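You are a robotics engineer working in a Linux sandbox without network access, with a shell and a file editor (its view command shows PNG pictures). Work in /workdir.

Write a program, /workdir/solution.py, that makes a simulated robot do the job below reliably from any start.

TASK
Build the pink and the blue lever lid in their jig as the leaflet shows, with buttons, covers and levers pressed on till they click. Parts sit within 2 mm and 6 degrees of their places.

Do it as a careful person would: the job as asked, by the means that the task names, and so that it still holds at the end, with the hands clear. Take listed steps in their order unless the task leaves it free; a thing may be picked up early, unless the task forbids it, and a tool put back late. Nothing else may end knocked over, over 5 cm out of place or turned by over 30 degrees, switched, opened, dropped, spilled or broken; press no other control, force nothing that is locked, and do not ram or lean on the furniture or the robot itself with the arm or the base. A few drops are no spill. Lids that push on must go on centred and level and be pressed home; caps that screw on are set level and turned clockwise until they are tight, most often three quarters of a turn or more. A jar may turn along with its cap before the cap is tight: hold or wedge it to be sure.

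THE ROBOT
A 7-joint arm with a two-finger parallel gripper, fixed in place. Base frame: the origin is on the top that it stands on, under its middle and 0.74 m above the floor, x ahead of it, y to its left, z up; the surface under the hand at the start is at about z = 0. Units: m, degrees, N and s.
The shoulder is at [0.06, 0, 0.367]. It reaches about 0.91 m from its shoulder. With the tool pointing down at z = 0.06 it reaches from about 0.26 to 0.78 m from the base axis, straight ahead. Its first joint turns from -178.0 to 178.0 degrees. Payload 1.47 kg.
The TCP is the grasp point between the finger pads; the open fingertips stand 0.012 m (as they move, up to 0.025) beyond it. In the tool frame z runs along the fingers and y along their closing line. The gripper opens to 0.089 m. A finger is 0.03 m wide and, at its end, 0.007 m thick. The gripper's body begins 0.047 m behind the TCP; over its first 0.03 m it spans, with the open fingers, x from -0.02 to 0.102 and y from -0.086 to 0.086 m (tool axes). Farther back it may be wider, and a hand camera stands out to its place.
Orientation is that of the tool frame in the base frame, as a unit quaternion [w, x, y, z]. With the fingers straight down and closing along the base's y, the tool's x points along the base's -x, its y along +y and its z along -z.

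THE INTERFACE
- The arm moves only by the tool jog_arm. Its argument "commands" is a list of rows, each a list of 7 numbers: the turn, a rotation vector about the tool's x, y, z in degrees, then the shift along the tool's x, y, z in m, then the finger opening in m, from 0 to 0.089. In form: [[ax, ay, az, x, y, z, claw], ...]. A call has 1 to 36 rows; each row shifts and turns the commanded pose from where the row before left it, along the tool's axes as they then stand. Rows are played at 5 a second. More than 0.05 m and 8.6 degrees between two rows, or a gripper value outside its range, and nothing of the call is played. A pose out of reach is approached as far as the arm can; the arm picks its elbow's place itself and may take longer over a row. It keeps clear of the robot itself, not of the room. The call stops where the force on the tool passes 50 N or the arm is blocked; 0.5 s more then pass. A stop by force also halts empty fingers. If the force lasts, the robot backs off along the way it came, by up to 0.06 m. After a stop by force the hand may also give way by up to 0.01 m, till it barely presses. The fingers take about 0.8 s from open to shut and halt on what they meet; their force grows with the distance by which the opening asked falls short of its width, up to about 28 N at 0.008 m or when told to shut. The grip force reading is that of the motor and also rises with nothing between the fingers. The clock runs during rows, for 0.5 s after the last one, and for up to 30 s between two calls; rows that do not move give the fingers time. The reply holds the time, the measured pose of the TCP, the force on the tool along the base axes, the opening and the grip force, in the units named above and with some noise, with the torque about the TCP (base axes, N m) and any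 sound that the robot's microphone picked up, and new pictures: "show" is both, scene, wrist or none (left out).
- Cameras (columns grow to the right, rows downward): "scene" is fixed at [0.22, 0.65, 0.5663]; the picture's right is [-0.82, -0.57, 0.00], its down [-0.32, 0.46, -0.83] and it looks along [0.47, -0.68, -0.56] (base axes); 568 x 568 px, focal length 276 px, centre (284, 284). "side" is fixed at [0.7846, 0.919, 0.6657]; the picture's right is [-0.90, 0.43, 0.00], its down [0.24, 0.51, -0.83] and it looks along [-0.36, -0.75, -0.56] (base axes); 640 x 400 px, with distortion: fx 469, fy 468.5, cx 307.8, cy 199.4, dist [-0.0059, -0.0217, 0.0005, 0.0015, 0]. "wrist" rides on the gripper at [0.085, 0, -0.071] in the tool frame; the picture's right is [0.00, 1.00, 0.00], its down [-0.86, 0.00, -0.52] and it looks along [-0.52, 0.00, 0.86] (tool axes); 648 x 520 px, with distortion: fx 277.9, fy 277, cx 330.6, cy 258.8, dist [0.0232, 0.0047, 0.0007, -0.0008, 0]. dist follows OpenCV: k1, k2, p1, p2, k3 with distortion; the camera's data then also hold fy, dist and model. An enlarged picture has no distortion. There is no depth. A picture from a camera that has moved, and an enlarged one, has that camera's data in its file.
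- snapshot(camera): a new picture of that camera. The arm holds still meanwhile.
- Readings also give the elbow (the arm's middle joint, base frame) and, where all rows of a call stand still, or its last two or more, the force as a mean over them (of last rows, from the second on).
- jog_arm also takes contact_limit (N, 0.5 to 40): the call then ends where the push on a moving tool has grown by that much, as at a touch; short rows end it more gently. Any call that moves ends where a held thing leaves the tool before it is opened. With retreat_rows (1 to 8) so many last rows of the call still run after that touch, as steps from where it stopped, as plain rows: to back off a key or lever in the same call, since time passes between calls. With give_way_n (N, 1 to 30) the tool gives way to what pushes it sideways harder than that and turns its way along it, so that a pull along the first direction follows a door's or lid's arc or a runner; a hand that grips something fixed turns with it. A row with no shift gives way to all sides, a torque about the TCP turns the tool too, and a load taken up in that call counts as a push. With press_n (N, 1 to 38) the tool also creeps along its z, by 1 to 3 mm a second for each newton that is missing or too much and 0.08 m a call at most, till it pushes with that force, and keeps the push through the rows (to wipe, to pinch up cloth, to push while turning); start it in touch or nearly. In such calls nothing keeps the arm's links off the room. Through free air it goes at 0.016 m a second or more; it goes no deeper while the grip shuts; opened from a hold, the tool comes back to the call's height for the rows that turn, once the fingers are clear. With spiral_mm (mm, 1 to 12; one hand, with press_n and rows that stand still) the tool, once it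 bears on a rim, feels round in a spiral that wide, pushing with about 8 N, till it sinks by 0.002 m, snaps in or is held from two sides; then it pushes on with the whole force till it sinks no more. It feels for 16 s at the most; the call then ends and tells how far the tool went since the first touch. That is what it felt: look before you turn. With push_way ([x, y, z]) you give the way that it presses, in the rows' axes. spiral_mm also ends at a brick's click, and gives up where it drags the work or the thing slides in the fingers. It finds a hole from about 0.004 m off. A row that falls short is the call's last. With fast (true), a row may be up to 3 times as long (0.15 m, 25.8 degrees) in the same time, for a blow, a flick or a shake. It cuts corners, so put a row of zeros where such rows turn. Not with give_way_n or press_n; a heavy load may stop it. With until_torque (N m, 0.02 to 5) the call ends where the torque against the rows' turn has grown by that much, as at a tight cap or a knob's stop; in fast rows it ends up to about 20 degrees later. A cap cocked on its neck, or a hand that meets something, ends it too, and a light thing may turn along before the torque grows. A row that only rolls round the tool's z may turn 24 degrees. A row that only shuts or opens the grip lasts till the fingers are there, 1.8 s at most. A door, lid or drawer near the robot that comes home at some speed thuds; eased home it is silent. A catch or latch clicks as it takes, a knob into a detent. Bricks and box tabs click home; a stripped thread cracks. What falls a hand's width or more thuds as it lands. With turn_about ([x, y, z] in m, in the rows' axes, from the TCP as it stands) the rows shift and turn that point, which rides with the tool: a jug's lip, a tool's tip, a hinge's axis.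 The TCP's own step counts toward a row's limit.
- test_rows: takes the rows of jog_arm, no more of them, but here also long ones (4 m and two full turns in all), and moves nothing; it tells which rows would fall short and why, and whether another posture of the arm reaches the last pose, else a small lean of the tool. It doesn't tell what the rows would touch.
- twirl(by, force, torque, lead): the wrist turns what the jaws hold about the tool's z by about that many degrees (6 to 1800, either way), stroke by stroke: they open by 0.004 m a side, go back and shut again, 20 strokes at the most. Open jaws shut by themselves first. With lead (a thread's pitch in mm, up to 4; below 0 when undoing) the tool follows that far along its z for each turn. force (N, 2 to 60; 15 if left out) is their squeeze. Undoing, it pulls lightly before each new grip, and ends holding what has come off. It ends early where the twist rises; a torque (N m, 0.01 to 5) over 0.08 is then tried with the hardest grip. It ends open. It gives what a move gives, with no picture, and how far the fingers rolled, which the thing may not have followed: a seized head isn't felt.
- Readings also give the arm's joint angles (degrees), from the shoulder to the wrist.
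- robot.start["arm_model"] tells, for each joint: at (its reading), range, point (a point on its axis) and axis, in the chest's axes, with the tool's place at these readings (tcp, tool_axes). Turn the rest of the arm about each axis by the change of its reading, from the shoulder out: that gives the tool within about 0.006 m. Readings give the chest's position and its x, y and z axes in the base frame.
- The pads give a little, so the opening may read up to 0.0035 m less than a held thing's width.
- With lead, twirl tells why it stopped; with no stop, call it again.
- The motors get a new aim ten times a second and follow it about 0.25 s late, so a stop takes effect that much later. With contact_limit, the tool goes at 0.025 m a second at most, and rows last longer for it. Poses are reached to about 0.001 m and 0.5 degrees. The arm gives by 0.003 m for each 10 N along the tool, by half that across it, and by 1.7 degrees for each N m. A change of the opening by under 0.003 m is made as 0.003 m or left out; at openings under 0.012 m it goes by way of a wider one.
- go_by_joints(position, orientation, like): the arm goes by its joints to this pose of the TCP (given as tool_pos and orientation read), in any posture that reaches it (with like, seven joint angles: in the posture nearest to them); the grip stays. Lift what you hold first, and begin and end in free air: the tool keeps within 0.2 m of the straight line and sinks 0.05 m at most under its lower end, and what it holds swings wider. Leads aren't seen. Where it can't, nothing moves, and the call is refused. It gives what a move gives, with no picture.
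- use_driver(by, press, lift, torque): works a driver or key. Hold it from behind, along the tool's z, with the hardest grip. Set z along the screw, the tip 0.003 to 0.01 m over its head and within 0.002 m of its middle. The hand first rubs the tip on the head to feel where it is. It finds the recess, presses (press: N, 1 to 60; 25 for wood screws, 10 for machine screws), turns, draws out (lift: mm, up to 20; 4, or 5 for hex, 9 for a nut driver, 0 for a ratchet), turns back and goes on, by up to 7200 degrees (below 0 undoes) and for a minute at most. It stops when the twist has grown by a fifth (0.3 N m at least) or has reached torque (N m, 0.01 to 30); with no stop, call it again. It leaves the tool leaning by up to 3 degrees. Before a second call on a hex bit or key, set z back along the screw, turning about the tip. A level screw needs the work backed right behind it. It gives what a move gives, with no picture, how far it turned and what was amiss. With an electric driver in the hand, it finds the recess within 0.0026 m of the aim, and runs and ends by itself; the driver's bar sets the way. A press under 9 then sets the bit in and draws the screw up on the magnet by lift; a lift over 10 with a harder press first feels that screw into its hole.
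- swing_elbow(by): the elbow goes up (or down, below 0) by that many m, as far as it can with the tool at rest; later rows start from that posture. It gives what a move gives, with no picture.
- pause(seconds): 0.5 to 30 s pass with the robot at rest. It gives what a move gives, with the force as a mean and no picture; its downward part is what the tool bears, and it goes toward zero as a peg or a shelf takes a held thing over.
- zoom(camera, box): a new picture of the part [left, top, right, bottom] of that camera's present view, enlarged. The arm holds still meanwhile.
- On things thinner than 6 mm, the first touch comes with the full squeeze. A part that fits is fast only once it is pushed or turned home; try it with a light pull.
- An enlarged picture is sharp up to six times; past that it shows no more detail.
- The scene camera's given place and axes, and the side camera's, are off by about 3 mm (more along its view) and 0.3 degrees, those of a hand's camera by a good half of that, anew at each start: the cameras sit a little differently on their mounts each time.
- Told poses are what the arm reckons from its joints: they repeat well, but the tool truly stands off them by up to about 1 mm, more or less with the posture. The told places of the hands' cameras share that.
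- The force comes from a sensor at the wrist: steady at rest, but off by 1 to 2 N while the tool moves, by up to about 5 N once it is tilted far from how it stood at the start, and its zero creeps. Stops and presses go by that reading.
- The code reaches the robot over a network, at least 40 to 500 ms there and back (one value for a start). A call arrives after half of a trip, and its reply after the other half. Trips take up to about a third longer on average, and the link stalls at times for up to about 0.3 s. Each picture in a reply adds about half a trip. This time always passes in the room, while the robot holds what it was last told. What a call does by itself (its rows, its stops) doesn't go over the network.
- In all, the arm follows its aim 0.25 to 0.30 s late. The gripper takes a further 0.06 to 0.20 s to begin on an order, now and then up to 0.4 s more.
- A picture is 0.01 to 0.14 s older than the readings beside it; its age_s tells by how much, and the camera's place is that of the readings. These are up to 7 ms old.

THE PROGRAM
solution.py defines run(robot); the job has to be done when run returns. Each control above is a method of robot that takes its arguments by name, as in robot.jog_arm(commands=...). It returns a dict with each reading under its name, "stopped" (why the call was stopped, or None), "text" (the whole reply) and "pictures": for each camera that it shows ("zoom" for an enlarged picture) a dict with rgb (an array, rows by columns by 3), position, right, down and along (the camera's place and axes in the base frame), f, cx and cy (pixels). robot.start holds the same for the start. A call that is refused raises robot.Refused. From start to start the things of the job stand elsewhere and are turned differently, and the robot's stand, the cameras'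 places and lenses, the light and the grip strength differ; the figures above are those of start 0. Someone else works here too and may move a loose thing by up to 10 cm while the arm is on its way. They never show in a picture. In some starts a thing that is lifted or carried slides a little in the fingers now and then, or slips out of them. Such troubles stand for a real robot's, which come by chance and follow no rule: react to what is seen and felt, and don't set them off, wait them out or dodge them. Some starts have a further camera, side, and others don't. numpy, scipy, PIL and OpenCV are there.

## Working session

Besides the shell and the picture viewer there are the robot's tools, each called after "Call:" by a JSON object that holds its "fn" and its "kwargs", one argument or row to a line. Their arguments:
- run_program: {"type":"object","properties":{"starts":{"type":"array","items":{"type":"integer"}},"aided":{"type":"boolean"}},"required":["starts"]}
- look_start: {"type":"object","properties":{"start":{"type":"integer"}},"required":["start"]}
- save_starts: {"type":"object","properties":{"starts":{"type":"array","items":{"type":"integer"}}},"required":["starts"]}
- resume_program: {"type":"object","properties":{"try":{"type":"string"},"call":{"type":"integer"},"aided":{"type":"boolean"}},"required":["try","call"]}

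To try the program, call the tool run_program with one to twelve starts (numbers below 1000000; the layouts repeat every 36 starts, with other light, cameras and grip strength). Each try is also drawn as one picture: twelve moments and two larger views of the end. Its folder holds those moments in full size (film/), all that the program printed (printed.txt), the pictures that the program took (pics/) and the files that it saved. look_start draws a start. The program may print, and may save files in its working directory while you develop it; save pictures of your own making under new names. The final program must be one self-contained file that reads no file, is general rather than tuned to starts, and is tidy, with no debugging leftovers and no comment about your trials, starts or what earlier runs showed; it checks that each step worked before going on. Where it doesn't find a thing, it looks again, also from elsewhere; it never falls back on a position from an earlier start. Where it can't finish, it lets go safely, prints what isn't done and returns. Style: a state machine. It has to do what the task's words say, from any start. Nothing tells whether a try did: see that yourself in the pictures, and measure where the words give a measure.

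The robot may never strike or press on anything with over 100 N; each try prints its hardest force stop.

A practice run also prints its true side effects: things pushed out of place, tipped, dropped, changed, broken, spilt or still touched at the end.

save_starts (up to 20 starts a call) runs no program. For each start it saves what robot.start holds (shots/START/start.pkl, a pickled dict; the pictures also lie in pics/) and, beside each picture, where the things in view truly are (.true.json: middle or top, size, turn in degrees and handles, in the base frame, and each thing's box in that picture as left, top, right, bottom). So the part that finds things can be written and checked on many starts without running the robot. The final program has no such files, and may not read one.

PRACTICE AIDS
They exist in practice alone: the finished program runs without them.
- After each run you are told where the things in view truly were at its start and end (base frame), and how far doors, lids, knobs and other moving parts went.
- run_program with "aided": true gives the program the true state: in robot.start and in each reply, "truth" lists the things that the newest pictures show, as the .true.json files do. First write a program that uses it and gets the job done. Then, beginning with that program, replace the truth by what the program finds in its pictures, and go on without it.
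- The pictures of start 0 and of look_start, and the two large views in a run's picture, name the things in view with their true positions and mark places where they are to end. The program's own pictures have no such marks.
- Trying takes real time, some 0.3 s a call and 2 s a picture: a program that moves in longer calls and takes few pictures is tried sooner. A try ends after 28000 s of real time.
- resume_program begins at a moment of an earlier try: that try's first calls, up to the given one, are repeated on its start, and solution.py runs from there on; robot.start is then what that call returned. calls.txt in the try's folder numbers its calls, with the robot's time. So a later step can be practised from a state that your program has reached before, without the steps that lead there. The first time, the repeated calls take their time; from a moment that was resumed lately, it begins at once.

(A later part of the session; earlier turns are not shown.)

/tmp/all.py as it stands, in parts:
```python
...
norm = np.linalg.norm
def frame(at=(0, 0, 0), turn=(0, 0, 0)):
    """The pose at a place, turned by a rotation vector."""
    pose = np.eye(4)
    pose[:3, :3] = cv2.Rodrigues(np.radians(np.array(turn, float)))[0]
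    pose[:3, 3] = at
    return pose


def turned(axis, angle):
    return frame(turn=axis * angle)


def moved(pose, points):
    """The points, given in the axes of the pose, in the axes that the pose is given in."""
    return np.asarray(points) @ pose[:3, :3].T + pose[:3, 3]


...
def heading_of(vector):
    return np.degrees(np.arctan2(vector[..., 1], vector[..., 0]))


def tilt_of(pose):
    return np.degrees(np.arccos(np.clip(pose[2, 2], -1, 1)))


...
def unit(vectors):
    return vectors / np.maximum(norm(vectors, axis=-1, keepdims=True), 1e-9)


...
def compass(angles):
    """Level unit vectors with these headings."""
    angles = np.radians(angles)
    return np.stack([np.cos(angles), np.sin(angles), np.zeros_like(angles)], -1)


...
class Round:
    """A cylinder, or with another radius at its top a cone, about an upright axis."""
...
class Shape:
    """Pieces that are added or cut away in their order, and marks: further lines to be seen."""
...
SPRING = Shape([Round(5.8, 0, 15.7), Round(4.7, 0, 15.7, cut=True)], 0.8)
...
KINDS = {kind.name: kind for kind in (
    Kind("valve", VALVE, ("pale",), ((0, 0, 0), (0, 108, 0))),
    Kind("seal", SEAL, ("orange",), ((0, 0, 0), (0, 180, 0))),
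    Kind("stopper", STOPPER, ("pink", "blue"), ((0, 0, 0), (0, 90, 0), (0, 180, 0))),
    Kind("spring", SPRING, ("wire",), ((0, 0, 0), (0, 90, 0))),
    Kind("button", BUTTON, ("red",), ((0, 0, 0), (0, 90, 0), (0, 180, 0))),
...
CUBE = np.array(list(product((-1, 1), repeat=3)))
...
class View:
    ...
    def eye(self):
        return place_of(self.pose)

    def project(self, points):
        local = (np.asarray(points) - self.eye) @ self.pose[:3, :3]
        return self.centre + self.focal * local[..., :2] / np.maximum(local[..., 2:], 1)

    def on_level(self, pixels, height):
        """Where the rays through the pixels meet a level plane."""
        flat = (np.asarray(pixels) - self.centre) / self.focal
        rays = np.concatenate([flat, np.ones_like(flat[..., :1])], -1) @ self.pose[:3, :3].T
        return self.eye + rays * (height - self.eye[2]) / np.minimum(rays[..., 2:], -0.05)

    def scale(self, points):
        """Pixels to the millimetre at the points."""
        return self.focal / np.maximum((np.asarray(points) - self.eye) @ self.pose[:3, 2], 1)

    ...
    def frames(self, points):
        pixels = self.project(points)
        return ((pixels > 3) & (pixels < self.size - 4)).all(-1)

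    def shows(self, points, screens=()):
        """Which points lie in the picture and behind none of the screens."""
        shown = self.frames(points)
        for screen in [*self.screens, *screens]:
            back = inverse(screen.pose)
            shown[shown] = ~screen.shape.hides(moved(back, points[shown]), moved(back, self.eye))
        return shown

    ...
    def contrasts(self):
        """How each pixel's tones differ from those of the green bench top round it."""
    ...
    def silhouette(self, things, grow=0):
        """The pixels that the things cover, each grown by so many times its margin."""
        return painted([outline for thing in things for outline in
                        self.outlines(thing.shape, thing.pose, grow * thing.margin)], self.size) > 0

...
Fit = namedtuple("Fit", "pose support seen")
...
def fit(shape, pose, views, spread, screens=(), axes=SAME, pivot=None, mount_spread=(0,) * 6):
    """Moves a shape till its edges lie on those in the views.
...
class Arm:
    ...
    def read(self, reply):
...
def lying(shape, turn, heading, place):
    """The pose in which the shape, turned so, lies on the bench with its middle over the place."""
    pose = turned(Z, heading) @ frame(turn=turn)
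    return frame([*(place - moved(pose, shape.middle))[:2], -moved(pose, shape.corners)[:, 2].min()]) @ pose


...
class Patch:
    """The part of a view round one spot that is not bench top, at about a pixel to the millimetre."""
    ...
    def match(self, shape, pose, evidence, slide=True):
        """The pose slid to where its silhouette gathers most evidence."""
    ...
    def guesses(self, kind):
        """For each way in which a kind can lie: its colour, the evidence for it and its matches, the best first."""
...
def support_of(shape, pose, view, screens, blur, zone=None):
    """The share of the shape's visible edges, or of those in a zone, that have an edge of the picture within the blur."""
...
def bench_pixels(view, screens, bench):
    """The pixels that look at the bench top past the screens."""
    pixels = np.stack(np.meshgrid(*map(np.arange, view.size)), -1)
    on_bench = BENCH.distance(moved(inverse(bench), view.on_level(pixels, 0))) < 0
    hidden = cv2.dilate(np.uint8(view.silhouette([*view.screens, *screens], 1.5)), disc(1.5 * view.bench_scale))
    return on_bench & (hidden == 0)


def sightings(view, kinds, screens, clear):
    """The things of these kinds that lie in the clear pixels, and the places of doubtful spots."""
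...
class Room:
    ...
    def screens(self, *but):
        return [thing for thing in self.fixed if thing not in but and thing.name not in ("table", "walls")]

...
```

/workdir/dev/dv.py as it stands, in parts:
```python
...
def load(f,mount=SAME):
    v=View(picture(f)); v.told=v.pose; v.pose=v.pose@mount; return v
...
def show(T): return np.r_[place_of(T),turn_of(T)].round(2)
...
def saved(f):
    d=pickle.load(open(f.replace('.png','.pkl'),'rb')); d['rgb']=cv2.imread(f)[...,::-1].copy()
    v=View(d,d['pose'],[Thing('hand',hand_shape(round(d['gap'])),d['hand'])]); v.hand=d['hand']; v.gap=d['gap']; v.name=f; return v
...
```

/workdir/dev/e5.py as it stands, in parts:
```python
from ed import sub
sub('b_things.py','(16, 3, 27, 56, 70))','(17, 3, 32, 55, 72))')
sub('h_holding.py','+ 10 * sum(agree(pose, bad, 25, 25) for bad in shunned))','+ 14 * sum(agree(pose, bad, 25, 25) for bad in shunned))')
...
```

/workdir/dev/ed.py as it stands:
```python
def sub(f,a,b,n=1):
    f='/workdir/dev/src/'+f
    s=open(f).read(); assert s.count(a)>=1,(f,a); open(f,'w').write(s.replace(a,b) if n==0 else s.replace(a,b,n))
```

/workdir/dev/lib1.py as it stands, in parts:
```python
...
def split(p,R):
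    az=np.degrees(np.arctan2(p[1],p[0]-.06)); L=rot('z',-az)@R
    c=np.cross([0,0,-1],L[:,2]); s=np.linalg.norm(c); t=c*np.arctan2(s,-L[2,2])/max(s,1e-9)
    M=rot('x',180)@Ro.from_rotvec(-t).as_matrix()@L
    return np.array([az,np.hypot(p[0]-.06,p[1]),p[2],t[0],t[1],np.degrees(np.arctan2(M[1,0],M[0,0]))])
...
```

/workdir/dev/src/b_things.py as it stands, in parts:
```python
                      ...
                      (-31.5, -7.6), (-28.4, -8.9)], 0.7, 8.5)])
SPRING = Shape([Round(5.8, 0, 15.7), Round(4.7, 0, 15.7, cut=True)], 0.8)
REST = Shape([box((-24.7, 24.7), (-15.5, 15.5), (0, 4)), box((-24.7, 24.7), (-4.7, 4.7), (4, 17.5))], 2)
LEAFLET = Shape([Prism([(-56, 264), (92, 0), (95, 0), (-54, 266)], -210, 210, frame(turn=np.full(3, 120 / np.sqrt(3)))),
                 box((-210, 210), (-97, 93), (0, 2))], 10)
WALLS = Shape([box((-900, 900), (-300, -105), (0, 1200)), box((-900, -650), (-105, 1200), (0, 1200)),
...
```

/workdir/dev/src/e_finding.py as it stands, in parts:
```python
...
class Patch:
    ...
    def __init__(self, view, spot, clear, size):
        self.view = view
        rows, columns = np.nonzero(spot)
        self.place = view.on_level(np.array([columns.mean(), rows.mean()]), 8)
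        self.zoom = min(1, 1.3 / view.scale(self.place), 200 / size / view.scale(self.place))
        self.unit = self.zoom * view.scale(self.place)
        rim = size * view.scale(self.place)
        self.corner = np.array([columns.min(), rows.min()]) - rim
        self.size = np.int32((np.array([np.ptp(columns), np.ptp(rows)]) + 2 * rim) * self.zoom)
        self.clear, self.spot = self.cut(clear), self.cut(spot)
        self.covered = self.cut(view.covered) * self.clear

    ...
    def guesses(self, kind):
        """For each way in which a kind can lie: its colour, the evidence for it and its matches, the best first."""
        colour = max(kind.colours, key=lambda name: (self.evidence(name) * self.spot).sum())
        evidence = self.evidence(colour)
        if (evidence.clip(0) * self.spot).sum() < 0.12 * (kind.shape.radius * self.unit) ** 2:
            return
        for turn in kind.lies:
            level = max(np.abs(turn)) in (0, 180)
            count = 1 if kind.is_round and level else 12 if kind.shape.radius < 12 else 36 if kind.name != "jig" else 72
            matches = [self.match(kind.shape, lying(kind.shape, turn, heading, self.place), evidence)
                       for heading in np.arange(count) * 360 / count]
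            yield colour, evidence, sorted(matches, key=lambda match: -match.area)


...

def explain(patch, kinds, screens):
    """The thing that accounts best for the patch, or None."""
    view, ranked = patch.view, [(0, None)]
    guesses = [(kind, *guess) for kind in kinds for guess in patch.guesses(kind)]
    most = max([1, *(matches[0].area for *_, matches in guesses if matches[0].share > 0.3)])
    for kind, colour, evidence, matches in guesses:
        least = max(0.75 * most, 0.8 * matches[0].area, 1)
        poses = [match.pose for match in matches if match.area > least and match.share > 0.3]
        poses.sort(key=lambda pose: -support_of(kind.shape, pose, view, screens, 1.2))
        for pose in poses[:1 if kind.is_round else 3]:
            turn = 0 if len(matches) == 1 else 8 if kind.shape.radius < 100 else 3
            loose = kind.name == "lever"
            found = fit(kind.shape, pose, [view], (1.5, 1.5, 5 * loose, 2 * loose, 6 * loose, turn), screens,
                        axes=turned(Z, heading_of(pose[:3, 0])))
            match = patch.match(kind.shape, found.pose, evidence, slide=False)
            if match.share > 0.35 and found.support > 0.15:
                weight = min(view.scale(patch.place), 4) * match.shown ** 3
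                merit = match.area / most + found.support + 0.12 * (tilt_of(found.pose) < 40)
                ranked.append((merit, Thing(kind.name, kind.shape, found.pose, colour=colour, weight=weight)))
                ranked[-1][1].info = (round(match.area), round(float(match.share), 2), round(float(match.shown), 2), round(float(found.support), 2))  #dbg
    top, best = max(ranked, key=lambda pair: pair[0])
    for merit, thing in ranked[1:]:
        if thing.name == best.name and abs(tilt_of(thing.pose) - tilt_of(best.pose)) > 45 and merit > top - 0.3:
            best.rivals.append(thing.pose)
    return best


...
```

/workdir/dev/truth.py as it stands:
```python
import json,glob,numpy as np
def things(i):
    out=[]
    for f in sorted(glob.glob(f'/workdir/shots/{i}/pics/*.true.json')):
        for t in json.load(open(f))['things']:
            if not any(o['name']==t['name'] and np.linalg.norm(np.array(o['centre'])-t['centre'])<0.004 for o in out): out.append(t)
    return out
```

View /tmp/a.png

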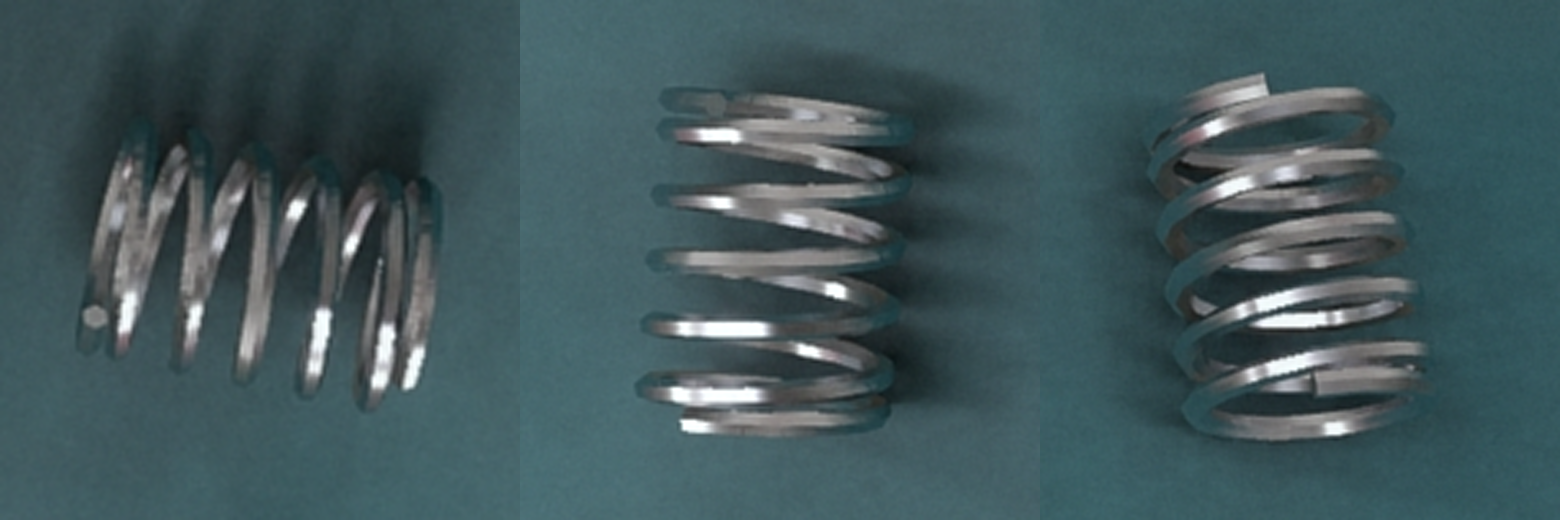

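```bash
cd /workdir/dev; nproc; cat > t33.py <<'E'
from dv import *
import dv
from multiprocessing import Pool
rows=pickle.load(open('spring_rows.pkl','rb'))
data=[]
for f,p,info,w in rows:
    run=f.split('/')[3]; n=int(f[-7:-4])
    if run=='030_start30' and n>=43 or run=='026_start20' and n>=42 or run=='026_start21' and n==26: continue
    data.append((f,np.r_[p[:2],7.85],None))
for n in range(43,81):
    f=f'/workdir/runs/030_start30/v{n:03d}.png'
    if os.path.exists(f): data.append((f,np.array([611,50,6.]),-35))
for n in range(42,57):
    data.append((f'/workdir/runs/026_start20/v{n:03d}.png',np.array([349.7,-97.8,6.]),-54))
pickle.dump(data,open('spring_data.pkl','wb'))
def rings(zs,r=5.8,step=1.2):
    a=np.linspace(0,360,round(2*np.pi*r/step),endpoint=False)
    return np.vstack([np.c_[compass(a)*r+Z*z,compass(a+90)] for z in zs])
COIL=Shape([Round(5.8, 0, 15.7), Round(4.7, 0, 15.7, cut=True)], 0.8, rings(np.linspace(2,13.7,6)))
def one(item):
    f,mid,head=item
    v=saved(f)
    if not v.frames(mid+12*CUBE).all() or not v.shows(mid+5*CUBE).all(): return None
    px=np.stack(np.meshgrid(*map(np.arange,v.size)),-1)
    clear=~v.silhouette(v.screens,1.5)
    spot=(norm(px-v.project(mid),axis=-1)<11*v.scale(mid))&(v.covered>0.5)&clear
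    if spot.sum()<10: return None
    patch=Patch(v,spot,clear,30)
    out=[]
    for colour,ev,ms in patch.guesses(KINDS['spring']):
        ms=[m for m in ms if m.area>0.8*ms[0].area] or ms[:1]
        m=max(ms,key=lambda m:support_of(COIL,m.pose,v,(),1.0))
        turn=0 if tilt_of(m.pose)<40 else 8
        r=[]
        for sh in (SPRING,COIL):
            fd=fit(sh,m.pose,[v],(1.5,1.5,0,0,0,turn))
            mm=patch.match(SPRING,fd.pose,ev,slide=False)
            r+=[fd.support,support_of(COIL,fd.pose,v,(),1.0),mm.area,norm((moved(fd.pose,SPRING.middle)-mid)[:2]),0 if head is None else (heading_of(fd.pose[:3,2])-head+90)%180-90]
        out.append([ms[0].area,norm((moved(m.pose,SPRING.middle)-mid)[:2]),*r])
    return f[14:],v.scale(mid),head is not None,np.array(out)
if __name__=='__main__':
    with Pool(4) as P: R=[r for r in P.map(one,data) if r and len(r[3])==2]
    pickle.dump(R,open('t33.pkl','wb'))
    for r in R:
        if r[2]: print(r[0],'%.1f'%r[1],r[3][0,[0,2,7,8,9]],r[3][1,[0,2,7,8,9]],'pos',r[3][1,[1,5,10]],'head',r[3][1,[6,11]])
E
time python3 t33.py | cut -c1-200 | sed 's/  */ /g'
```

```text
2
030_start30/v043.png 1.4 [71.1 0.2 0.2 0.3 69.4] [169.4 0.3 0.3 0.4 156.7] pos [1.7 0.3 0.2] head [2.3 0.8]
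030_start30/v044.png 5.5 [85.8 0.2 0.2 0.5 78.2] [86. 0.4 0.3 0.5 66.9] pos [0.4 2.2 1.5] head [6.7 5.9]
030_start30/v045.png 6.1 [40. 0.3 0.3 0.5 34.3] [100.3 0.3 0.3 0.6 102.3] pos [0.2 4. 0.6] head [13.4 -0. ]
030_start30/v046.png 1.6 [83.9 0.3 0.2 0.4 68.4] [85. 0.3 0.3 0.4 86.2] pos [0.2 0.6 0.6] head [3.9 3.2]
030_start30/v047.png 6.2 [80.6 0.2 0.2 0.4 65.2] [129.7 0.3 0.3 0.6 131.1] pos [0.5 0.6 0.5] head [-0.7 -0.8]
030_start30/v048.png 5.7 [130.8 0.3 0.2 0.5 126.4] [118.2 0.2 0.3 0.5 97.8] pos [0.7 1.4 1.7] head [4.3 7.7]
030_start30/v049.png 7.8 [89.3 0.3 0.3 0.5 80.8] [138.1 0.3 0.4 0.6 137.9] pos [0.6 1.7 0.4] head [6.8 5.2]
030_start30/v050.png 5.5 [90.8 0.2 0.2 0.5 89.5] [82.3 0.3 0.3 0.5 65.3] pos [0.9 2.1 2. ] head [6.9 7.7]
030_start30/v051.png 6.2 [94.3 0.2 0.2 0.4 79.2] [134.2 0.3 0.3 0.6 134.6] pos [0.5 0.9 0.5] head [7.7 0.1]
030_start30/v052.png 5.5 [77.3 0.2 0.3 0.5 74.5] [75.4 0.4 0.4 0.6 74.3] pos [0.3 0.9 0.8] head [-3.7 -3.8]
030_start30/v053.png 7.4 [49.9 0.3 0.3 0.5 41.1] [93.8 0.4 0.4 0.6 92.9] pos [0.3 0.6 0.6] head [3.1 2.8]
030_start30/v054.png 5.8 [129.5 0.3 0.2 0.5 125.4] [116.5 0.3 0.3 0.5 99. ] pos [0.7 2.7 1.7] head [4.8 7.3]
030_start30/v055.png 7.8 [86. 0.3 0.3 0.5 72.3] [139.6 0.3 0.3 0.6 123.7] pos [0.2 1.1 1.1] head [4.7 4.2]
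030_start30/v056.png 5.5 [93.4 0.2 0.2 0.4 91.6] [84.2 0.3 0.3 0.6 81.2] pos [0.2 2.1 0.7] head [7.1 5.4]
030_start30/v057.png 6.1 [89.3 0.2 0.2 0.4 87.7] [126. 0.3 0.3 0.6 137. ] pos [0.5 0.2 0.7] head [-9.7 2.8]
030_start30/v058.png 5.8 [126.4 0.2 0.2 0.5 123.6] [117. 0.3 0.2 0.4 97.5] pos [0.7 1.6 1.5] head [4.4 7.5]
030_start30/v059.png 7.9 [100.9 0.3 0.3 0.5 93.7] [127.5 0.3 0.3 0.6 127.9] pos [0.8 0.6 0.8] head [-1.8 8.1]
030_start30/v060.png 5.5 [90. 0.3 0.2 0.5 82.3] [80.6 0.4 0.3 0.6 54.7] pos [0.2 2.1 2.2] head [7.1 6.8]
030_start30/v061.png 6.1 [93.4 0.2 0.2 0.4 78.6] [130.9 0.3 0.3 0.6 138.6] pos [0.6 1. 0.6] head [-7.8 -0.6]
030_start30/v062.png 5.7 [130. 0.2 0.2 0.4 124.7] [117. 0.2 0.3 0.5 117.1] pos [0.7 1.4 0.4] head [3.3 5.5]
030_start30/v063.png 7.8 [87. 0.3 0.2 0.5 80.7] [135.9 0.3 0.4 0.6 138.3] pos [0.4 1.4 0.8] head [1.4 6.1]
030_start30/v064.png 5.5 [91.7 0.2 0.2 0.4 91.5] [84.4 0.3 0.3 0.5 66.2] pos [0.7 2. 2. ] head [6.9 8.1]
030_start30/v065.png 6.1 [92.9 0.2 0.2 0.4 74.3] [130. 0.3 0.3 0.5 124.5] pos [0.6 1.8 1.7] head [2.1 1. ]
030_start30/v066.png 5.5 [95.5 0.3 0.2 0.5 92.6] [86.4 0.4 0.3 0.5 60.8] pos [0.8 2.5 2.6] head [7.4 7.2]
030_start30/v067.png 6.2 [91.3 0.2 0.2 0.4 79.1] [131.1 0.3 0.3 0.6 130.8] pos [0.6 0.8 0.4] head [ -2. -10.1]
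030_start30/v068.png 5.7 [130.5 0.3 0.3 0.5 126.7] [117. 0.3 0.3 0.5 117.9] pos [0.5 1.4 0.5] head [1.2 6.9]
030_start30/v069.png 7.9 [85.5 0.3 0.3 0.5 79.8] [136.4 0.3 0.3 0.6 126.9] pos [0.3 1.4 1.2] head [6.1 3.6]
030_start30/v070.png 5.5 [93.1 0.3 0.2 0.4 92.1] [85.6 0.3 0.3 0.5 69. ] pos [0.5 2. 1.6] head [6.8 7.3]
030_start30/v071.png 6.1 [98.1 0.2 0.2 0.4 82.7] [134. 0.3 0.3 0.6 129. ] pos [0.3 1.6 0.8] head [-2.4 -3.3]
030_start30/v072.png 5.5 [76.5 0.3 0.3 0.5 75.6] [74. 0.4 0.4 0.6 75.2] pos [0.3 0.2 0.2] head [-3.6 -4.1]
030_start30/v073.png 7.4 [50.4 0.3 0.3 0.5 44.5] [93. 0.4 0.4 0.6 92. ] pos [0.5 0.4 0.5] head [2.3 1.7]
030_start30/v074.png 5.7 [131.3 0.3 0.2 0.5 121.3] [113.7 0.2 0.3 0.5 97.6] pos [0.9 1.4 1.8] head [2.4 7.6]
030_start30/v075.png 7.8 [86.1 0.3 0.3 0.5 80.3] [135.4 0.3 0.3 0.6 134.7] pos [0.5 1.5 0.7] head [5.7 6.3]
030_start30/v076.png 5.5 [89.5 0.2 0.2 0.5 85.3] [80.3 0.3 0.3 0.5 64.3] pos [0.7 2. 1.5] head [7.1 6.8]
030_start30/v077.png 6.2 [92. 0.2 0.2 0.4 86.3] [129.3 0.3 0.3 0.5 137.4] pos [0.4 0.4 0.5] head [-9. -0.8]
030_start30/v078.png 5.8 [125.8 0.2 0.2 0.5 125.2] [117.3 0.3 0.3 0.5 119.1] pos [0.7 1.4 0.3] head [1.7 5.7]
030_start30/v079.png 8.0 [108.4 0.3 0.3 0.5 101.5] [130.3 0.3 0.3 0.6 132.2] pos [1.1 1. 0.8] head [2.3 4.1]
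030_start30/v080.png 5.5 [90.1 0.2 0.2 0.5 74.9] [83. 0.4 0.3 0.6 78.6] pos [0.9 2.2 1.4] head [7.4 6.6]
026_start20/v042.png 1.7 [64.8 0.2 0.2 0.3 62.2] [101.7 0.3 0.3 0.4 84.6] pos [0.8 1.1 1.9] head [15.5 18.3]
026_start20/v043.png 5.7 [116.7 0.2 0.3 0.5 111.2] [105. 0.2 0.3 0.5 107.4] pos [0.7 1.1 0.9] head [ 0.6 -3.5]
026_start20/v045.png 1.7 [132.5 0.3 0.3 0.4 108.2] [117.9 0.3 0.3 0.4 120.7] pos [0.6 0.7 0.7] head [16.2 16.2]
026_start20/v046.png 5.7 [55.9 0.2 0.2 0.4 45.8] [84.6 0.4 0.4 0.6 87.2] pos [0.8 0.5 0.3] head [12.7 11.5]
026_start20/v047.png 6.2 [138. 0.3 0.3 0.5 139.5] [137.1 0.3 0.3 0.6 131.8] pos [0.1 1.2 0.6] head [13.3 14.3]
026_start20/v048.png 6.6 [86.7 0.2 0.2 0.4 80.7] [136.2 0.3 0.3 0.6 149.6] pos [1.1 0.4 0.4] head [13.2 12.7]
026_start20/v049.png 6.1 [135. 0.3 0.2 0.5 131.2] [129.3 0.4 0.4 0.6 126.6] pos [0.6 1.4 1.3] head [13.5 13.5]
026_start20/v050.png 6.6 [89.5 0.2 0.2 0.4 91.9] [136.3 0.3 0.3 0.5 143.8] pos [0.3 0.6 0.8] head [6. 4.9]
026_start20/v051.png 6.1 [130.3 0.3 0.2 0.5 134.7] [135.1 0.3 0.3 0.6 126.8] pos [0.3 1.4 1.3] head [13.7 13.5]
026_start20/v052.png 6.6 [89.7 0.2 0.2 0.4 88.4] [139.2 0.3 0.3 0.6 154.2] pos [0.9 0.2 0.1] head [12.9 12.5]
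026_start20/v053.png 6.8 [134.6 0.3 0.3 0.5 133.6] [138.4 0.4 0.4 0.6 145.1] pos [0. 0.4 0.4] head [14.8 15. ]
026_start20/v054.png 6.1 [140.5 0.3 0.3 0.5 137.9] [135. 0.4 0.3 0.6 138.6] pos [0.2 0.2 0.2] head [12. 11.9]
026_start20/v055.png 6.6 [89.9 0.2 0.2 0.4 89.4] [139. 0.3 0.2 0.5 133.3] pos [0.9 0.4 1.7] head [15.4 27.2]
026_start20/v056.png 6.7 [143. 0.3 0.3 0.5 142.1] [141.7 0.4 0.4 0.6 150.3] pos [0.3 0.3 0.3] head [14.9 14.5]
real	0m28.818s
user	0m51.954s
sys	0m3.702s
```

```bash
cd /workdir/dev; cat > t34.py <<'E'
from dv import *
from multiprocessing import Pool
data=pickle.load(open('spring_data.pkl','rb'))
def helix(turns=6.25,r=5.5,L=15.7,w=0.6,closed=1.0,cp=1.25,hand=1,n=150):
    t=np.linspace(0,turns,n)
    z=np.interp(t,[0,closed,turns-closed,turns],[w,w+cp*closed,L-w-cp*closed,L-w])
    return r*compass(hand*360*t)+z[:,None]*Z
def prep(v,mid,unit_=4):
    s=v.scale(mid); zoom=min(1.5,unit_/s); r=17*s
    corner=v.project(mid)-r
    img=v.contrasts[...,0]+0.3*v.contrasts[...,1].clip(0)
    img=cv2.warpAffine(cv2.GaussianBlur(np.float32(img),(0,0),max(0.3,0.4/zoom)),np.c_[np.eye(2),-corner]*zoom,(int(2*r*zoom),)*2,borderMode=cv2.BORDER_REPLICATE)
    return img,corner,zoom,s*zoom
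def ncc(v,P,pose,H,thick=0.9):
    img,corner,zoom,u=P
    px=(v.project(moved(pose,H))-corner)*zoom
    c=(v.project(moved(pose,SPRING.middle))-corner)*zoom
    half=int(12.5*u); low=np.round(c)-half
    m=np.zeros((2*half,2*half),np.uint8)
    cv2.polylines(m,[np.int32((px-low)*8)],False,255,max(1,round(thick*u)),cv2.LINE_AA,3)
    R=cv2.matchTemplate(img,cv2.GaussianBlur(np.float32(m),(0,0),0.2*u+0.3),cv2.TM_CCOEFF_NORMED)
    _,best,_,loc=cv2.minMaxLoc(R)
    mid=moved(pose,SPRING.middle)
    return best,frame(v.on_level(v.project(mid)+(loc-low)/zoom,mid[2])-mid)@pose
def search(v,mid,H,P=None,lies=(0,90)):
    P=P or prep(v,mid); out=[]
    for tilt in lies:
        c=[ncc(v,P,lying(SPRING,(0,tilt,0),h,mid)@turned(Z,ph),H) for h in (range(0,180,10) if tilt else [0]) for ph in range(0,360,30)]
        best=max(c,key=lambda t:t[0])
        for dh,dp in ((4,12),(2,6)):
            m=moved(best[1],SPRING.middle)
            best=max([ncc(v,P,frame(m,Z*a)@frame(-m)@best[1]@turned(Z,b),H) for a in ((-dh,0,dh) if tilt else [0]) for b in (-dp,0,dp)],key=lambda t:t[0])
        out.append(best)
    return out
if __name__=='__main__':
    sel=[d for d in data if d[2] is not None and d[0][-16:] in ('start30/v045.png','start30/v049.png','start30/v053.png','start30/v047.png','start20/v053.png','start20/v048.png')]
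    V=[(saved(d[0]),d[1]) for d in sel]; PP=[prep(v,m) for v,m in V]
    for hand in (1,-1):
        print(hand,[round(search(v,m,helix(hand=hand),P,(90,))[0][0],2) for (v,m),P in zip(V,PP)])
    poses=[search(v,m,helix(),P,(90,))[0][1] for (v,m),P in zip(V,PP)]
    def score(p):
        H=helix(*p); tot=[]
        for (v,m),P,pose in zip(V,PP,poses):
            mm=moved(pose,SPRING.middle)
            tot.append(max(ncc(v,P,frame(mm,Z*a)@frame(-mm)@pose@turned(Z,b),H)[0] for a in (-2,0,2) for b in range(-90,91,15)))
        return np.mean(tot)
    p=np.array([6.25,5.5,15.7,0.6,1.0,1.25]); best=score(p)
    for it in range(3):
        for k,d in ((0,.12),(1,.2),(3,.15),(4,.15),(5,.15)):
            for sg in (1,-1):
                while True:
                    q=p.copy(); q[k]+=sg*d/(1+it*.5); s=score(q)
                    if s>best: p,best=q,s
                    else: break
        print(p.round(2).tolist(),best)
E
time python3 t34.py
```

```text
1 [0.76, 0.8, 0.79, 0.75, 0.75, 0.78]
-1 [0.76, 0.78, 0.76, 0.75, 0.74, 0.77]
[6.01, 5.1, 15.7, 0.15, 1.0, 1.25] 0.8455416063467661
[6.01, 5.1, 15.7, 0.15, 1.0, 1.25] 0.8455416063467661
[6.07, 5.1, 15.7, 0.07, 1.0, 1.25] 0.8467971483866373
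real	0m12.732s
user	0m12.876s
sys	0m0.056s
```

```bash
cd /workdir/dev; cat > t35.py <<'E'
from t34 import *
H=helix(6,5.1,15.7,0.15,1,1.25)
HL=helix(6,5.1,15.7,0.15,1,1.25,hand=-1)
def one(item):
    f,mid,head=item
    v=saved(f)
    if not v.frames(mid+12*CUBE).all() or not v.shows(mid+5*CUBE).all(): return None
    o=search(v,mid,H); ol=search(v,mid,HL,lies=(0 if head is None else 90,))
    k=int(head is not None); pose=o[k][1]
    return f[14:],v.scale(mid),k,o[0][0],o[1][0],ol[0][0],(moved(pose,SPRING.middle)-mid)[:2],(heading_of(pose[:3,2])-(head or 0)+90)%180-90
if __name__=='__main__':
    t=time.time()
    with Pool(2) as P: R=[r for r in P.map(one,data) if r]
    print(time.time()-t,len(R))
    pickle.dump(R,open('t35.pkl','wb'))
    for k in (0,1):
      for lo,hi in ((0,2.5),(2.5,20)):
        S=[r for r in R if r[2]==k and lo<r[1]<=hi]
        d=np.array([r[3+k]-r[4-k] for r in S]); own=np.array([r[3+k] for r in S])
        print('lying' if k else 'upright',lo,len(S),'own',np.percentile(own,[0,5,50,100]).round(2).tolist(),'margin',np.percentile(d,[0,2,10,50,100]).round(2).tolist(),'hand',np.percentile([r[3+k]-r[5] for r in S],[5,50,95]).round(2).tolist(),'pos',np.percentile([norm(r[6]) for r in S],[50,90,100]).round(2).tolist())
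    print([round(r[7]) for r in R if r[2]])
    print([(r[0],round(r[3],2),round(r[4],2)) for r in R if r[1]>2.5 and r[3+r[2]]-r[4-r[2]]<0.02])
E
time python3 t35.py
```

```text
43.95768690109253 304
upright 0 142 own [0.83, 0.88, 0.93, 0.96] margin [-0.0, 0.0, 0.01, 0.07, 0.25] hand [-0.0, 0.0, 0.0] pos [0.43, 0.89, 1.73]
upright 2.5 110 own [0.74, 0.86, 0.92, 0.95] margin [0.01, 0.02, 0.04, 0.09, 0.39] hand [-0.0, 0.0, 0.03] pos [0.37, 0.95, 1.67]
lying 0 4 own [0.78, 0.78, 0.81, 0.87] margin [0.03, 0.05, 0.11, 0.31, 0.35] hand [0.0, 0.03, 0.05] pos [0.95, 1.48, 1.62]
lying 2.5 48 own [0.82, 0.83, 0.86, 0.89] margin [0.1, 0.1, 0.12, 0.25, 0.44] hand [0.03, 0.05, 0.08] pos [0.5, 0.82, 1.25]
[-3, 3, 5, -1, 1, 1, -1, 3, 1, 3, 3, 1, -1, 3, 1, 1, 3, 3, 1, 1, -1, 3, -1, 3, 1, 1, -1, 3, 1, 3, 3, 1, -1, 3, 1, 1, 1, 3, 14, 10, 6, 14, 12, 10, 12, 10, 12, 10, 10, 14, 12, 10]
[('022_start5/v017.png', 0.92, 0.9), ('028_start22/v008.png', 0.93, 0.91), ('030_start31/v037.png', 0.86, 0.85)]
real	0m44.239s
user	1m19.832s
sys	0m0.794s
```

```bash
cd /workdir/dev; cat > t36.py <<'E'
from dv import *
import truth
R=pickle.load(open('t35.pkl','rb')); data={d[0][14:]:d for d in pickle.load(open('spring_data.pkl','rb')) }
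out=[];tr=[]
for r in R:
    if r[2]==0 and r[1]>2.5:
        d=pickle.load(open('/workdir/runs/'+r[0].replace('.png','.pkl'),'rb'))
        mid=data[r[0]][1]
        a=unit((mid-d['pose'][:3,3])*(1,1,0))[:2]; b=np.array([-a[1],a[0]])
        if norm(r[6])<3: out.append((r[6]@a,r[6]@b))
        s=int(r[0].split('start')[1].split('/')[0])
        for t in truth.things(s):
            c=np.array(t['centre'])*1000
            if 'spring' in t['name'] and norm((c-mid)[:2])<4: tr.append([(mid-c)[:2]@a,(mid-c)[:2]@b,((mid-c)[:2]+r[6])@a,((mid-c)[:2]+r[6])@b])
out=np.array(out); print(len(out),out.mean(0).round(2).tolist(),out.std(0).round(2).tolist())
tr=np.array(tr); print(len(tr),tr.mean(0).round(2).tolist(),tr.std(0).round(2).tolist())
print([t for t in truth.things(3) if 'spring' in t['name']][0])
E
python3 t36.py
```

```text
110 [0.41, -0.06] [0.35, 0.16]
40 [-0.17, 0.11, 0.25, 0.06] [0.54, 0.53, 0.52, 0.5]
{'name': 'valve spring', 'centre': [0.622, 0.14, 0.008], 'size': [0.013, 0.012, 0.016], 'yaw': -156.0, 'tilt': 0, 'foot_top_z': [0.0, 0.017]}
```

```bash
cd /workdir/dev; rm -rf src_030; cp -r src src_030; cat > e1.py <<'E'
from ed import sub
sub('b_things.py','''SPRING = Shape([Round(5.8, 0, 15.7), Round(4.7, 0, 15.7, cut=True)], 0.8)
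''','''SPRING = Shape([Round(5.8, 0, 15.7), Round(4.7, 0, 15.7, cut=True)], 0.8)
TURNS = np.linspace(0, 6, 150)
COIL = 5.1 * compass(360 * TURNS) + np.outer(np.interp(TURNS, (0, 1, 5, 6), (0.4, 1.65, 14.55, 15.8)), Z)
''')
sub('e_finding.py','''        self.view = view
        rows, columns = np.nonzero(spot)''','''        self.view, self.bench = view, clear
        rows, columns = np.nonzero(spot)''')
sub('e_finding.py','''def explain(patch, kinds, screens):''','''def fit_coil(view, place, bench):
    """How a spring stands or lies near the place. The support tells how like its wire the picture is there."""
    scale = view.scale(place)
    zoom = min(1.5, 4 / scale)
    corner, fine = view.project(place) - 17 * scale, scale * zoom
    half = int(12.5 * fine)
    wire = np.float32(view.contrasts[..., 0] + 0.3 * view.contrasts[..., 1].clip(0)) * bench
    wire = cv2.warpAffine(cv2.GaussianBlur(wire, (0, 0), 0.4 / zoom), np.c_[np.eye(2), -corner] * zoom, (int(34 * fine),) * 2)
    fits = []
    for (tilt, heading), roll in product([(0, 0), *product([90], range(0, 180, 5))], range(0, 360, 30)):
        pose = lying(SPRING, Y * tilt, heading, place) @ turned(Z, roll)
        middle = moved(pose, SPRING.middle)
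        pixels = (view.project(moved(pose, COIL)) - view.project(middle)) * zoom + half
        drawn = cv2.polylines(np.zeros((2 * half, 2 * half), np.uint8), [np.int32(8 * pixels)], False, 255,
                              max(1, round(0.9 * fine)), cv2.LINE_AA, 3)
        drawn = cv2.GaussianBlur(np.float32(drawn), (0, 0), 0.2 * fine + 0.3)
        _, likeness, _, offset = cv2.minMaxLoc(cv2.matchTemplate(wire, drawn, cv2.TM_CCOEFF_NORMED))
        shift = view.on_level(corner + np.add(offset, half) / zoom, middle[2]) - middle
        fits.append(Fit(frame(shift) @ pose, likeness - 0.03 * (tilt > 0), 0))
    return max(fits, key=lambda found: found.support)


def explain(patch, kinds, screens):''')
E
python3 e1.py; cat > t37.py <<'E'
from dv import *
from multiprocessing import Pool
import re
# likeness for springs and for other things
data=pickle.load(open('spring_data.pkl','rb'))
others=[]
for d in sorted(glob.glob('/workdir/runs/030*')+glob.glob('/workdir/runs/029*')):
    for l in open(d+'/log.txt'):
        if l.startswith('   view'): v=int(l.split()[1])
        if l.startswith('  seen'):
            for m in re.finditer(r'(\w+) \w+ \[([^]]*)\] \(([^)]*)\) w([\d.]+)',l):
                if m.group(1) not in('spring','jig'): others.append((f'{d}/v{v:03d}.png',np.r_[np.array(m.group(2).split(),float)[:2],6],m.group(1)))
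others=[o for k,o in enumerate(others) if o[2] in('button','lever','valve') and k%2==0 or k%8==0]
def one(item):
    f,mid,head=item
    v=saved(f)
    if not v.frames(mid+12*CUBE).all() or not v.shows(mid+5*CUBE).all(): return None
    t=time.time(); fd=fit_coil(v,mid,~v.silhouette(v.screens,1.5))
    return f[14:],v.scale(mid),head,fd.support,tilt_of(fd.pose),norm((moved(fd.pose,SPRING.middle)-mid)[:2]),time.time()-t
if __name__=='__main__':
    with Pool(2) as P: R=[r for r in P.map(one,data[::2]+others) if r]
    import collections
    G=collections.defaultdict(list)
    for r in R: G[(r[2] if isinstance(r[2],str) else 'upright' if r[2] is None else 'lying',r[1]>2.5)].append(r)
    for k,S in sorted(G.items()): print(k,len(S),np.percentile([r[3] for r in S],[0,5,50,95,100]).round(2).tolist(),'lying',sum(r[4]>45 for r in S),'pos',np.percentile([r[5] for r in S],[50,100]).round(1).tolist(),'t %.2f'%np.mean([r[6] for r in S]))
E
time python3 t37.py
```

```text
('button', np.False_) 17 [0.76, 0.8, 0.84, 0.93, 0.94] lying 0 pos [0.6, 4.7] t 0.29
('button', np.True_) 17 [0.64, 0.75, 0.89, 0.93, 0.93] lying 1 pos [1.9, 5.3] t 0.47
('cover', np.False_) 7 [0.2, 0.21, 0.29, 0.41, 0.42] lying 6 pos [7.1, 7.9] t 0.27
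('cover', np.True_) 4 [0.17, 0.19, 0.31, 0.36, 0.37] lying 4 pos [6.9, 7.7] t 0.47
('lever', np.False_) 26 [0.47, 0.5, 0.58, 0.7, 0.79] lying 25 pos [1.3, 5.1] t 0.27
('lever', np.True_) 19 [0.53, 0.54, 0.62, 0.67, 0.67] lying 9 pos [3.1, 10.7] t 0.46
('lying', np.False_) 2 [0.75, 0.75, 0.8, 0.84, 0.84] lying 2 pos [1.7, 2.0] t 0.29
('lying', np.True_) 24 [0.79, 0.79, 0.83, 0.84, 0.84] lying 24 pos [0.5, 1.3] t 0.48
('rest', np.False_) 6 [0.23, 0.24, 0.3, 0.4, 0.4] lying 6 pos [6.3, 7.7] t 0.28
('seal', np.False_) 5 [0.25, 0.26, 0.32, 0.48, 0.48] lying 4 pos [6.5, 7.3] t 0.29
('seal', np.True_) 3 [0.38, 0.38, 0.39, 0.43, 0.44] lying 2 pos [7.0, 7.1] t 0.45
('stopper', np.False_) 7 [0.06, 0.08, 0.19, 0.41, 0.47] lying 7 pos [6.5, 7.1] t 0.28
('stopper', np.True_) 1 [0.38, 0.38, 0.38, 0.38, 0.38] lying 1 pos [5.7, 5.7] t 0.47
('upright', np.False_) 72 [0.78, 0.88, 0.93, 0.96, 0.96] lying 1 pos [0.4, 3.0] t 0.29
('upright', np.True_) 56 [0.8, 0.86, 0.92, 0.95, 0.95] lying 0 pos [0.3, 1.0] t 0.47
('valve', np.False_) 11 [0.23, 0.23, 0.3, 0.36, 0.38] lying 9 pos [6.6, 8.2] t 0.27
('valve', np.True_) 12 [0.2, 0.21, 0.28, 0.36, 0.38] lying 7 pos [6.9, 7.5] t 0.47
real	0m55.962s
user	1m47.984s
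sys	0m1.291s
```

```bash
cd /workdir/dev; cat > e2.py <<'E'
from ed import sub
sub('e_finding.py','''        for turn in kind.lies:
            level = max(np.abs(turn)) in (0, 180)
            count = 1 if kind.is_round and level else 12 if kind.shape.radius < 12 else 36 if kind.name != "jig" else 72
            matches = [self.match(kind.shape, lying(kind.shape, turn, heading, self.place), evidence)
                       for heading in np.arange(count) * 360 / count]
            yield colour, evidence, sorted(matches, key=lambda match: -match.area)
''','''        groups = []
        for turn in kind.lies:
            level = max(np.abs(turn)) in (0, 180)
            count = 1 if kind.is_round and level else 12 if kind.shape.radius < 12 else 36 if kind.name != "jig" else 72
            groups.append([self.match(kind.shape, lying(kind.shape, turn, heading, self.place), evidence)
                           for heading in np.arange(count) * 360 / count])
        for matches in [sum(groups, [])] if kind.name == "spring" else groups:
            yield colour, evidence, sorted(matches, key=lambda match: -match.area)

    def refined(self, kind, match, evidence, screens):
        """A match's pose fitted to the picture's details, and the match for that pose."""
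        if kind.name == "spring":
            return fit_coil(self.view, moved(match.pose, SPRING.middle), self.bench), match
        level = kind.is_round and abs(match.pose[2, 2]) > 0.99
        turn, loose = 0 if level else 8 if kind.shape.radius < 100 else 3, kind.name == "lever"
        found = fit(kind.shape, match.pose, [self.view], (1.5, 1.5, 5 * loose, 2 * loose, 6 * loose, turn), screens,
                    axes=turned(Z, heading_of(match.pose[:3, 0])))
        return found, self.match(kind.shape, found.pose, evidence, slide=False)
''')
sub('e_finding.py','''        least = max(0.75 * most, 0.8 * matches[0].area, 1)
        poses = [match.pose for match in matches if match.area > least and match.share > 0.3]
        poses.sort(key=lambda pose: -support_of(kind.shape, pose, view, screens, 1.2))
        for pose in poses[:1 if kind.is_round else 3]:
            turn = 0 if len(matches) == 1 else 8 if kind.shape.radius < 100 else 3
            loose = kind.name == "lever"
            found = fit(kind.shape, pose, [view], (1.5, 1.5, 5 * loose, 2 * loose, 6 * loose, turn), screens,
                        axes=turned(Z, heading_of(pose[:3, 0])))
            match = patch.match(kind.shape, found.pose, evidence, slide=False)
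            if match.share > 0.35 and found.support > 0.15:
''','''        least, share = max(0.75 * most, 0.8 * matches[0].area, 1), 0.22 if kind.name == "spring" else 0.35
        matches = [match for match in matches if match.area > least and match.share > share - 0.05]
        matches.sort(key=lambda match: -support_of(kind.shape, match.pose, view, screens, 1.2))
        for match in matches[:1 if kind.is_round else 3]:
            found, match = patch.refined(kind, match, evidence, screens)
            if match.share > share and found.support > 0.15:
''')
sub('e_finding.py','''        fits.append(Fit(frame(shift) @ pose, likeness - 0.03 * (tilt > 0), 0))''','''        fits.append(Fit(frame(shift) @ pose, likeness - 0.48 - 0.03 * (tilt > 0), 0))''')
E
python3 e2.py; ls; cat t21.py | head -40
```

```text
build.py
dbg.py
dv.py
e1.py
e2.py
e3.py
e4.py
e5.py
ed.py
jigs.pkl
leaflets.pkl
lg.sh
lib0.py
lib1.py
meas.py
mk_spring.py
mont.py
plan.py
slips.py
smoke.py
spring_data.pkl
spring_rows.pkl
src
src_026
src_030
stat.py
survey_main.py
t1.py
t10.py
t11.py
t12.py
t13.py
t14.py
t15.py
t16.py
t17.py
t18.py
t19.py
t2.py
t20.py
t21.py
t3.py
t30.py
t31.py
t32.py
t33.pkl
t33.py
t34.py
t35.pkl
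t35.py
t36.py
t37.py
t4.py
t5.py
t6.py
t7.py
t8.py
t9.py
tm.py
truth.py
tt.py
tune.py
x1.py
x2.py
from dv import *
import re
from multiprocessing import Pool
def cases():
    for d in sorted(glob.glob('/workdir/runs/02[56]*')):
        n=None
        for l in open(d+'/log.txt'):
            if l.startswith('   view'): n=int(l.split()[1])
            for m in re.finditer(r'(\w+) \w+ \[([^]]*)\] \(([^)]*)\) w4.0',l):
                if m.group(1) not in('lever','rest'): yield d,n,m.group(1),np.array(m.group(2).split(),float)
def sight(d,n,name,p):
    view=saved(d+'/v%03d.png'%n)
    px=np.stack(np.meshgrid(*map(np.arange, view.size)), -1)
    mid=moved(frame(p[:3],p[3:]),KINDS[name].shape.middle)
    clear=~view.silhouette(view.screens,1.5)&(norm(view.on_level(px,mid[2])-mid,axis=-1)<KINDS[name].shape.radius+15)
    things=sightings(view,[KINDS[name]],[],clear)[0]
    return view,min(things,key=lambda t:norm(t.middle-mid),default=None)
def one(c):
    v,t=sight(*c)
    return c[0][-11:],c[1],c[2],t and round(tilt_of(t.pose)),t and [round(tilt_of(r)) for r in t.rivals]
if __name__=='__main__':
    import collections
    C=collections.Counter((r[2],r[3],str(r[4])) for r in Pool(2).map(one,list(cases())))
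    for k in sorted(C,key=str): print(k,C[k])
    d='/workdir/runs/026_start20'; p=np.array([354,-104,0,0,0,0.])
    for a,b in ((43,46),(47,46),(47,48),(49,50),(51,52),(54,55),(56,55)):
        v,t=sight(d,a,'spring',p); print(a,b,round(tilt_of(t.pose)),end=''); fit_lie(t,[v,saved(d+'/v%03d.png'%b)],[])
```

```bash
cd /workdir/dev; cat > reg.py <<'E'
# re-runs sightings on logged views and lists differences to the log.  usage: reg.py 'glob' [regex on the seen line]
from dv import *
import dv,re
from multiprocessing import Pool
def note(*a): pass
def cases(pat,want):
    for d in sorted(glob.glob('/workdir/runs/'+pat)):
        call=name=None
        for l in open(d+'/log.txt'):
            if l.startswith('STATE'): name,call=l.split()[1],int(l.split()[-1])
            if l.startswith('   view'): n=int(l.split()[1])
            if l.startswith('  seen') and name!='find_jig' and re.search(want,l): yield d,call,name,n,l
_c={}
def room_of(d,call,name):
    f=glob.glob(f'{d}/st/{call:03d}_{name}.pkl')[0]
    class U(pickle.Unpickler):
        def persistent_load(s,p): return {'g':lambda:getattr(dv,p[1]),'kind':lambda:KINDS[p[1]]}.get(p[0],lambda:None)()
        def find_class(s,m,n): return getattr(dv,n) if hasattr(dv,n) and 'numpy' not in m and m!='builtins' else super().find_class(m,n)
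    import io,zlib
    return U(io.BytesIO(zlib.decompress(open(f,'rb').read()))).load()[0]
def one(c):
    d,call,name,n,l=c
    job=room_of(d,call,name); v=saved(f'{d}/v{n:03d}.png')
    leaf=job.scout.leaflet; screens=job.room.screens()
    things,doubts=sightings(v,list(KINDS.values()),screens,bench_pixels(v,screens,leaf.pose))
    old=[(m.group(1),np.array(m.group(2).split(),float)) for m in re.finditer(r'(\w+) \w+ \[([^]]*)\] \(',l)]
    old=[(k,frame(p[:3],p[3:])) for k,p in old]
    def same(t,o): return t.name==o[0] and norm(t.middle-moved(o[1],t.shape.middle))<3 and abs(tilt_of(t.pose)-tilt_of(o[1]))<30
    lost=[f'{k} {show(p).round().tolist()}' for k,p in old if not any(same(t,(k,p)) for t in things)]
    new=[f'{t.name} {show(t.pose).round().tolist()} {t.info}' for t in things if not any(same(t,o) for o in old)]
    return f'{d[14:]} v{n} lost {lost} new {new}' if lost or new else None
if __name__=='__main__':
    C=list(cases(sys.argv[1],sys.argv[2] if len(sys.argv)>2 else ''))
    with Pool(2) as P: R=P.map(one,C,2)
    print(len(C)); print(*[r for r in R if r],sep='\n')
E
time python3 reg.py '030_*' 'spring|doubts \[6[01]' 2>&1 | cut -c1-220 | tail -50
```

```text
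63
030_start30 v44 lost ['spring [611.0, 50.0, -0.0, 0.0, 0.0, 0.0]'] new ['spring [618.0, 46.0, 6.0, -45.0, -78.0, 0.0] (83, 0.4, 1.0, 0.35)']
030_start30 v45 lost [] new ['spring [619.0, 47.0, 6.0, -45.0, -78.0, 0.0] (103, 0.49, 1.0, 0.35)']
030_start30 v46 lost ['spring [612.0, 50.0, 0.0, 0.0, 0.0, 0.0]'] new ['spring [617.0, 46.0, 6.0, -27.0, -87.0, -27.0] (82, 0.53, 1.0, 0.32)']
030_start30 v48 lost ['spring [611.0, 50.0, -0.0, 0.0, 0.0, 0.0]'] new ['spring [618.0, 46.0, 6.0, -48.0, -76.0, -4.0] (129, 0.74, 1.0, 0.34)']
030_start30 v50 lost ['spring [612.0, 50.0, -0.0, 0.0, 0.0, 0.0]'] new ['spring [618.0, 46.0, 6.0, -45.0, -78.0, 0.0] (80, 0.38, 1.0, 0.34)']
030_start30 v52 lost ['spring [610.0, 51.0, -0.0, 0.0, 0.0, 0.0]'] new ['spring [618.0, 46.0, 6.0, -45.0, -78.0, 0.0] (77, 0.38, 1.0, 0.37)']
030_start30 v54 lost ['spring [611.0, 52.0, -0.0, 0.0, 0.0, 0.0]'] new ['spring [618.0, 46.0, 6.0, -48.0, -76.0, -4.0] (128, 0.73, 1.0, 0.34)']
030_start30 v56 lost ['spring [609.0, 51.0, -0.0, 0.0, 0.0, 0.0]'] new ['spring [618.0, 46.0, 6.0, -45.0, -78.0, 0.0] (82, 0.38, 1.0, 0.34)']
030_start30 v58 lost ['spring [611.0, 50.0, -0.0, 0.0, 0.0, 0.0]'] new ['spring [618.0, 46.0, 6.0, -48.0, -76.0, -4.0] (127, 0.72, 1.0, 0.34)']
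030_start30 v60 lost ['spring [611.0, 50.0, -0.0, 0.0, 0.0, 0.0]'] new ['spring [618.0, 46.0, 6.0, -45.0, -78.0, 0.0] (80, 0.38, 1.0, 0.34)']
030_start30 v62 lost ['spring [612.0, 51.0, -0.0, 0.0, 0.0, 0.0]'] new ['spring [618.0, 46.0, 6.0, -48.0, -76.0, -4.0] (131, 0.75, 1.0, 0.34)']
030_start30 v64 lost ['spring [612.0, 51.0, -0.0, 0.0, 0.0, 0.0]'] new ['spring [618.0, 46.0, 6.0, -45.0, -78.0, 0.0] (83, 0.39, 1.0, 0.35)']
030_start30 v66 lost ['spring [610.0, 51.0, -0.0, 0.0, 0.0, 0.0]'] new ['spring [618.0, 46.0, 6.0, -45.0, -78.0, 0.0] (94, 0.64, 1.0, 0.34)']
030_start30 v68 lost ['spring [611.0, 50.0, -0.0, 0.0, 0.0, 0.0]'] new ['spring [618.0, 46.0, 6.0, -48.0, -76.0, -4.0] (128, 0.74, 1.0, 0.34)']
030_start30 v70 lost ['spring [609.0, 51.0, -0.0, 0.0, 0.0, 0.0]'] new ['spring [618.0, 46.0, 6.0, -45.0, -78.0, 0.0] (82, 0.39, 1.0, 0.34)']
030_start30 v72 lost ['spring [609.0, 51.0, -0.0, 0.0, 0.0, 0.0]'] new ['spring [618.0, 46.0, 6.0, -48.0, -76.0, -4.0] (76, 0.37, 1.0, 0.36)']
030_start30 v74 lost ['spring [611.0, 52.0, -0.0, 0.0, 0.0, 0.0]'] new ['spring [618.0, 46.0, 6.0, -48.0, -76.0, -4.0] (128, 0.73, 1.0, 0.34)']
030_start30 v76 lost ['spring [609.0, 51.0, -0.0, 0.0, 0.0, 0.0]'] new ['spring [618.0, 46.0, 6.0, -45.0, -78.0, 0.0] (82, 0.39, 1.0, 0.34)']
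030_start30 v78 lost ['spring [611.0, 52.0, -0.0, 0.0, 0.0, 0.0]'] new ['spring [618.0, 46.0, 6.0, -48.0, -76.0, -4.0] (130, 0.75, 1.0, 0.34)']
030_start30 v80 lost ['spring [609.0, 51.0, -0.0, 0.0, 0.0, 0.0]'] new ['spring [618.0, 47.0, 6.0, -45.0, -78.0, 0.0] (83, 0.39, 1.0, 0.34)']
030_start31 v10 lost ['spring [402.0, -167.0, 0.0, 0.0, 0.0, 0.0]'] new []
030_start31 v12 lost ['spring [403.0, -166.0, 0.0, 0.0, 0.0, 0.0]'] new ['spring [404.0, -175.0, 6.0, -93.0, 0.0, 47.0] (45, 0.39, 0.35, 0.18)']
real	0m53.525s
user	1m40.684s
sys	0m1.319s
```

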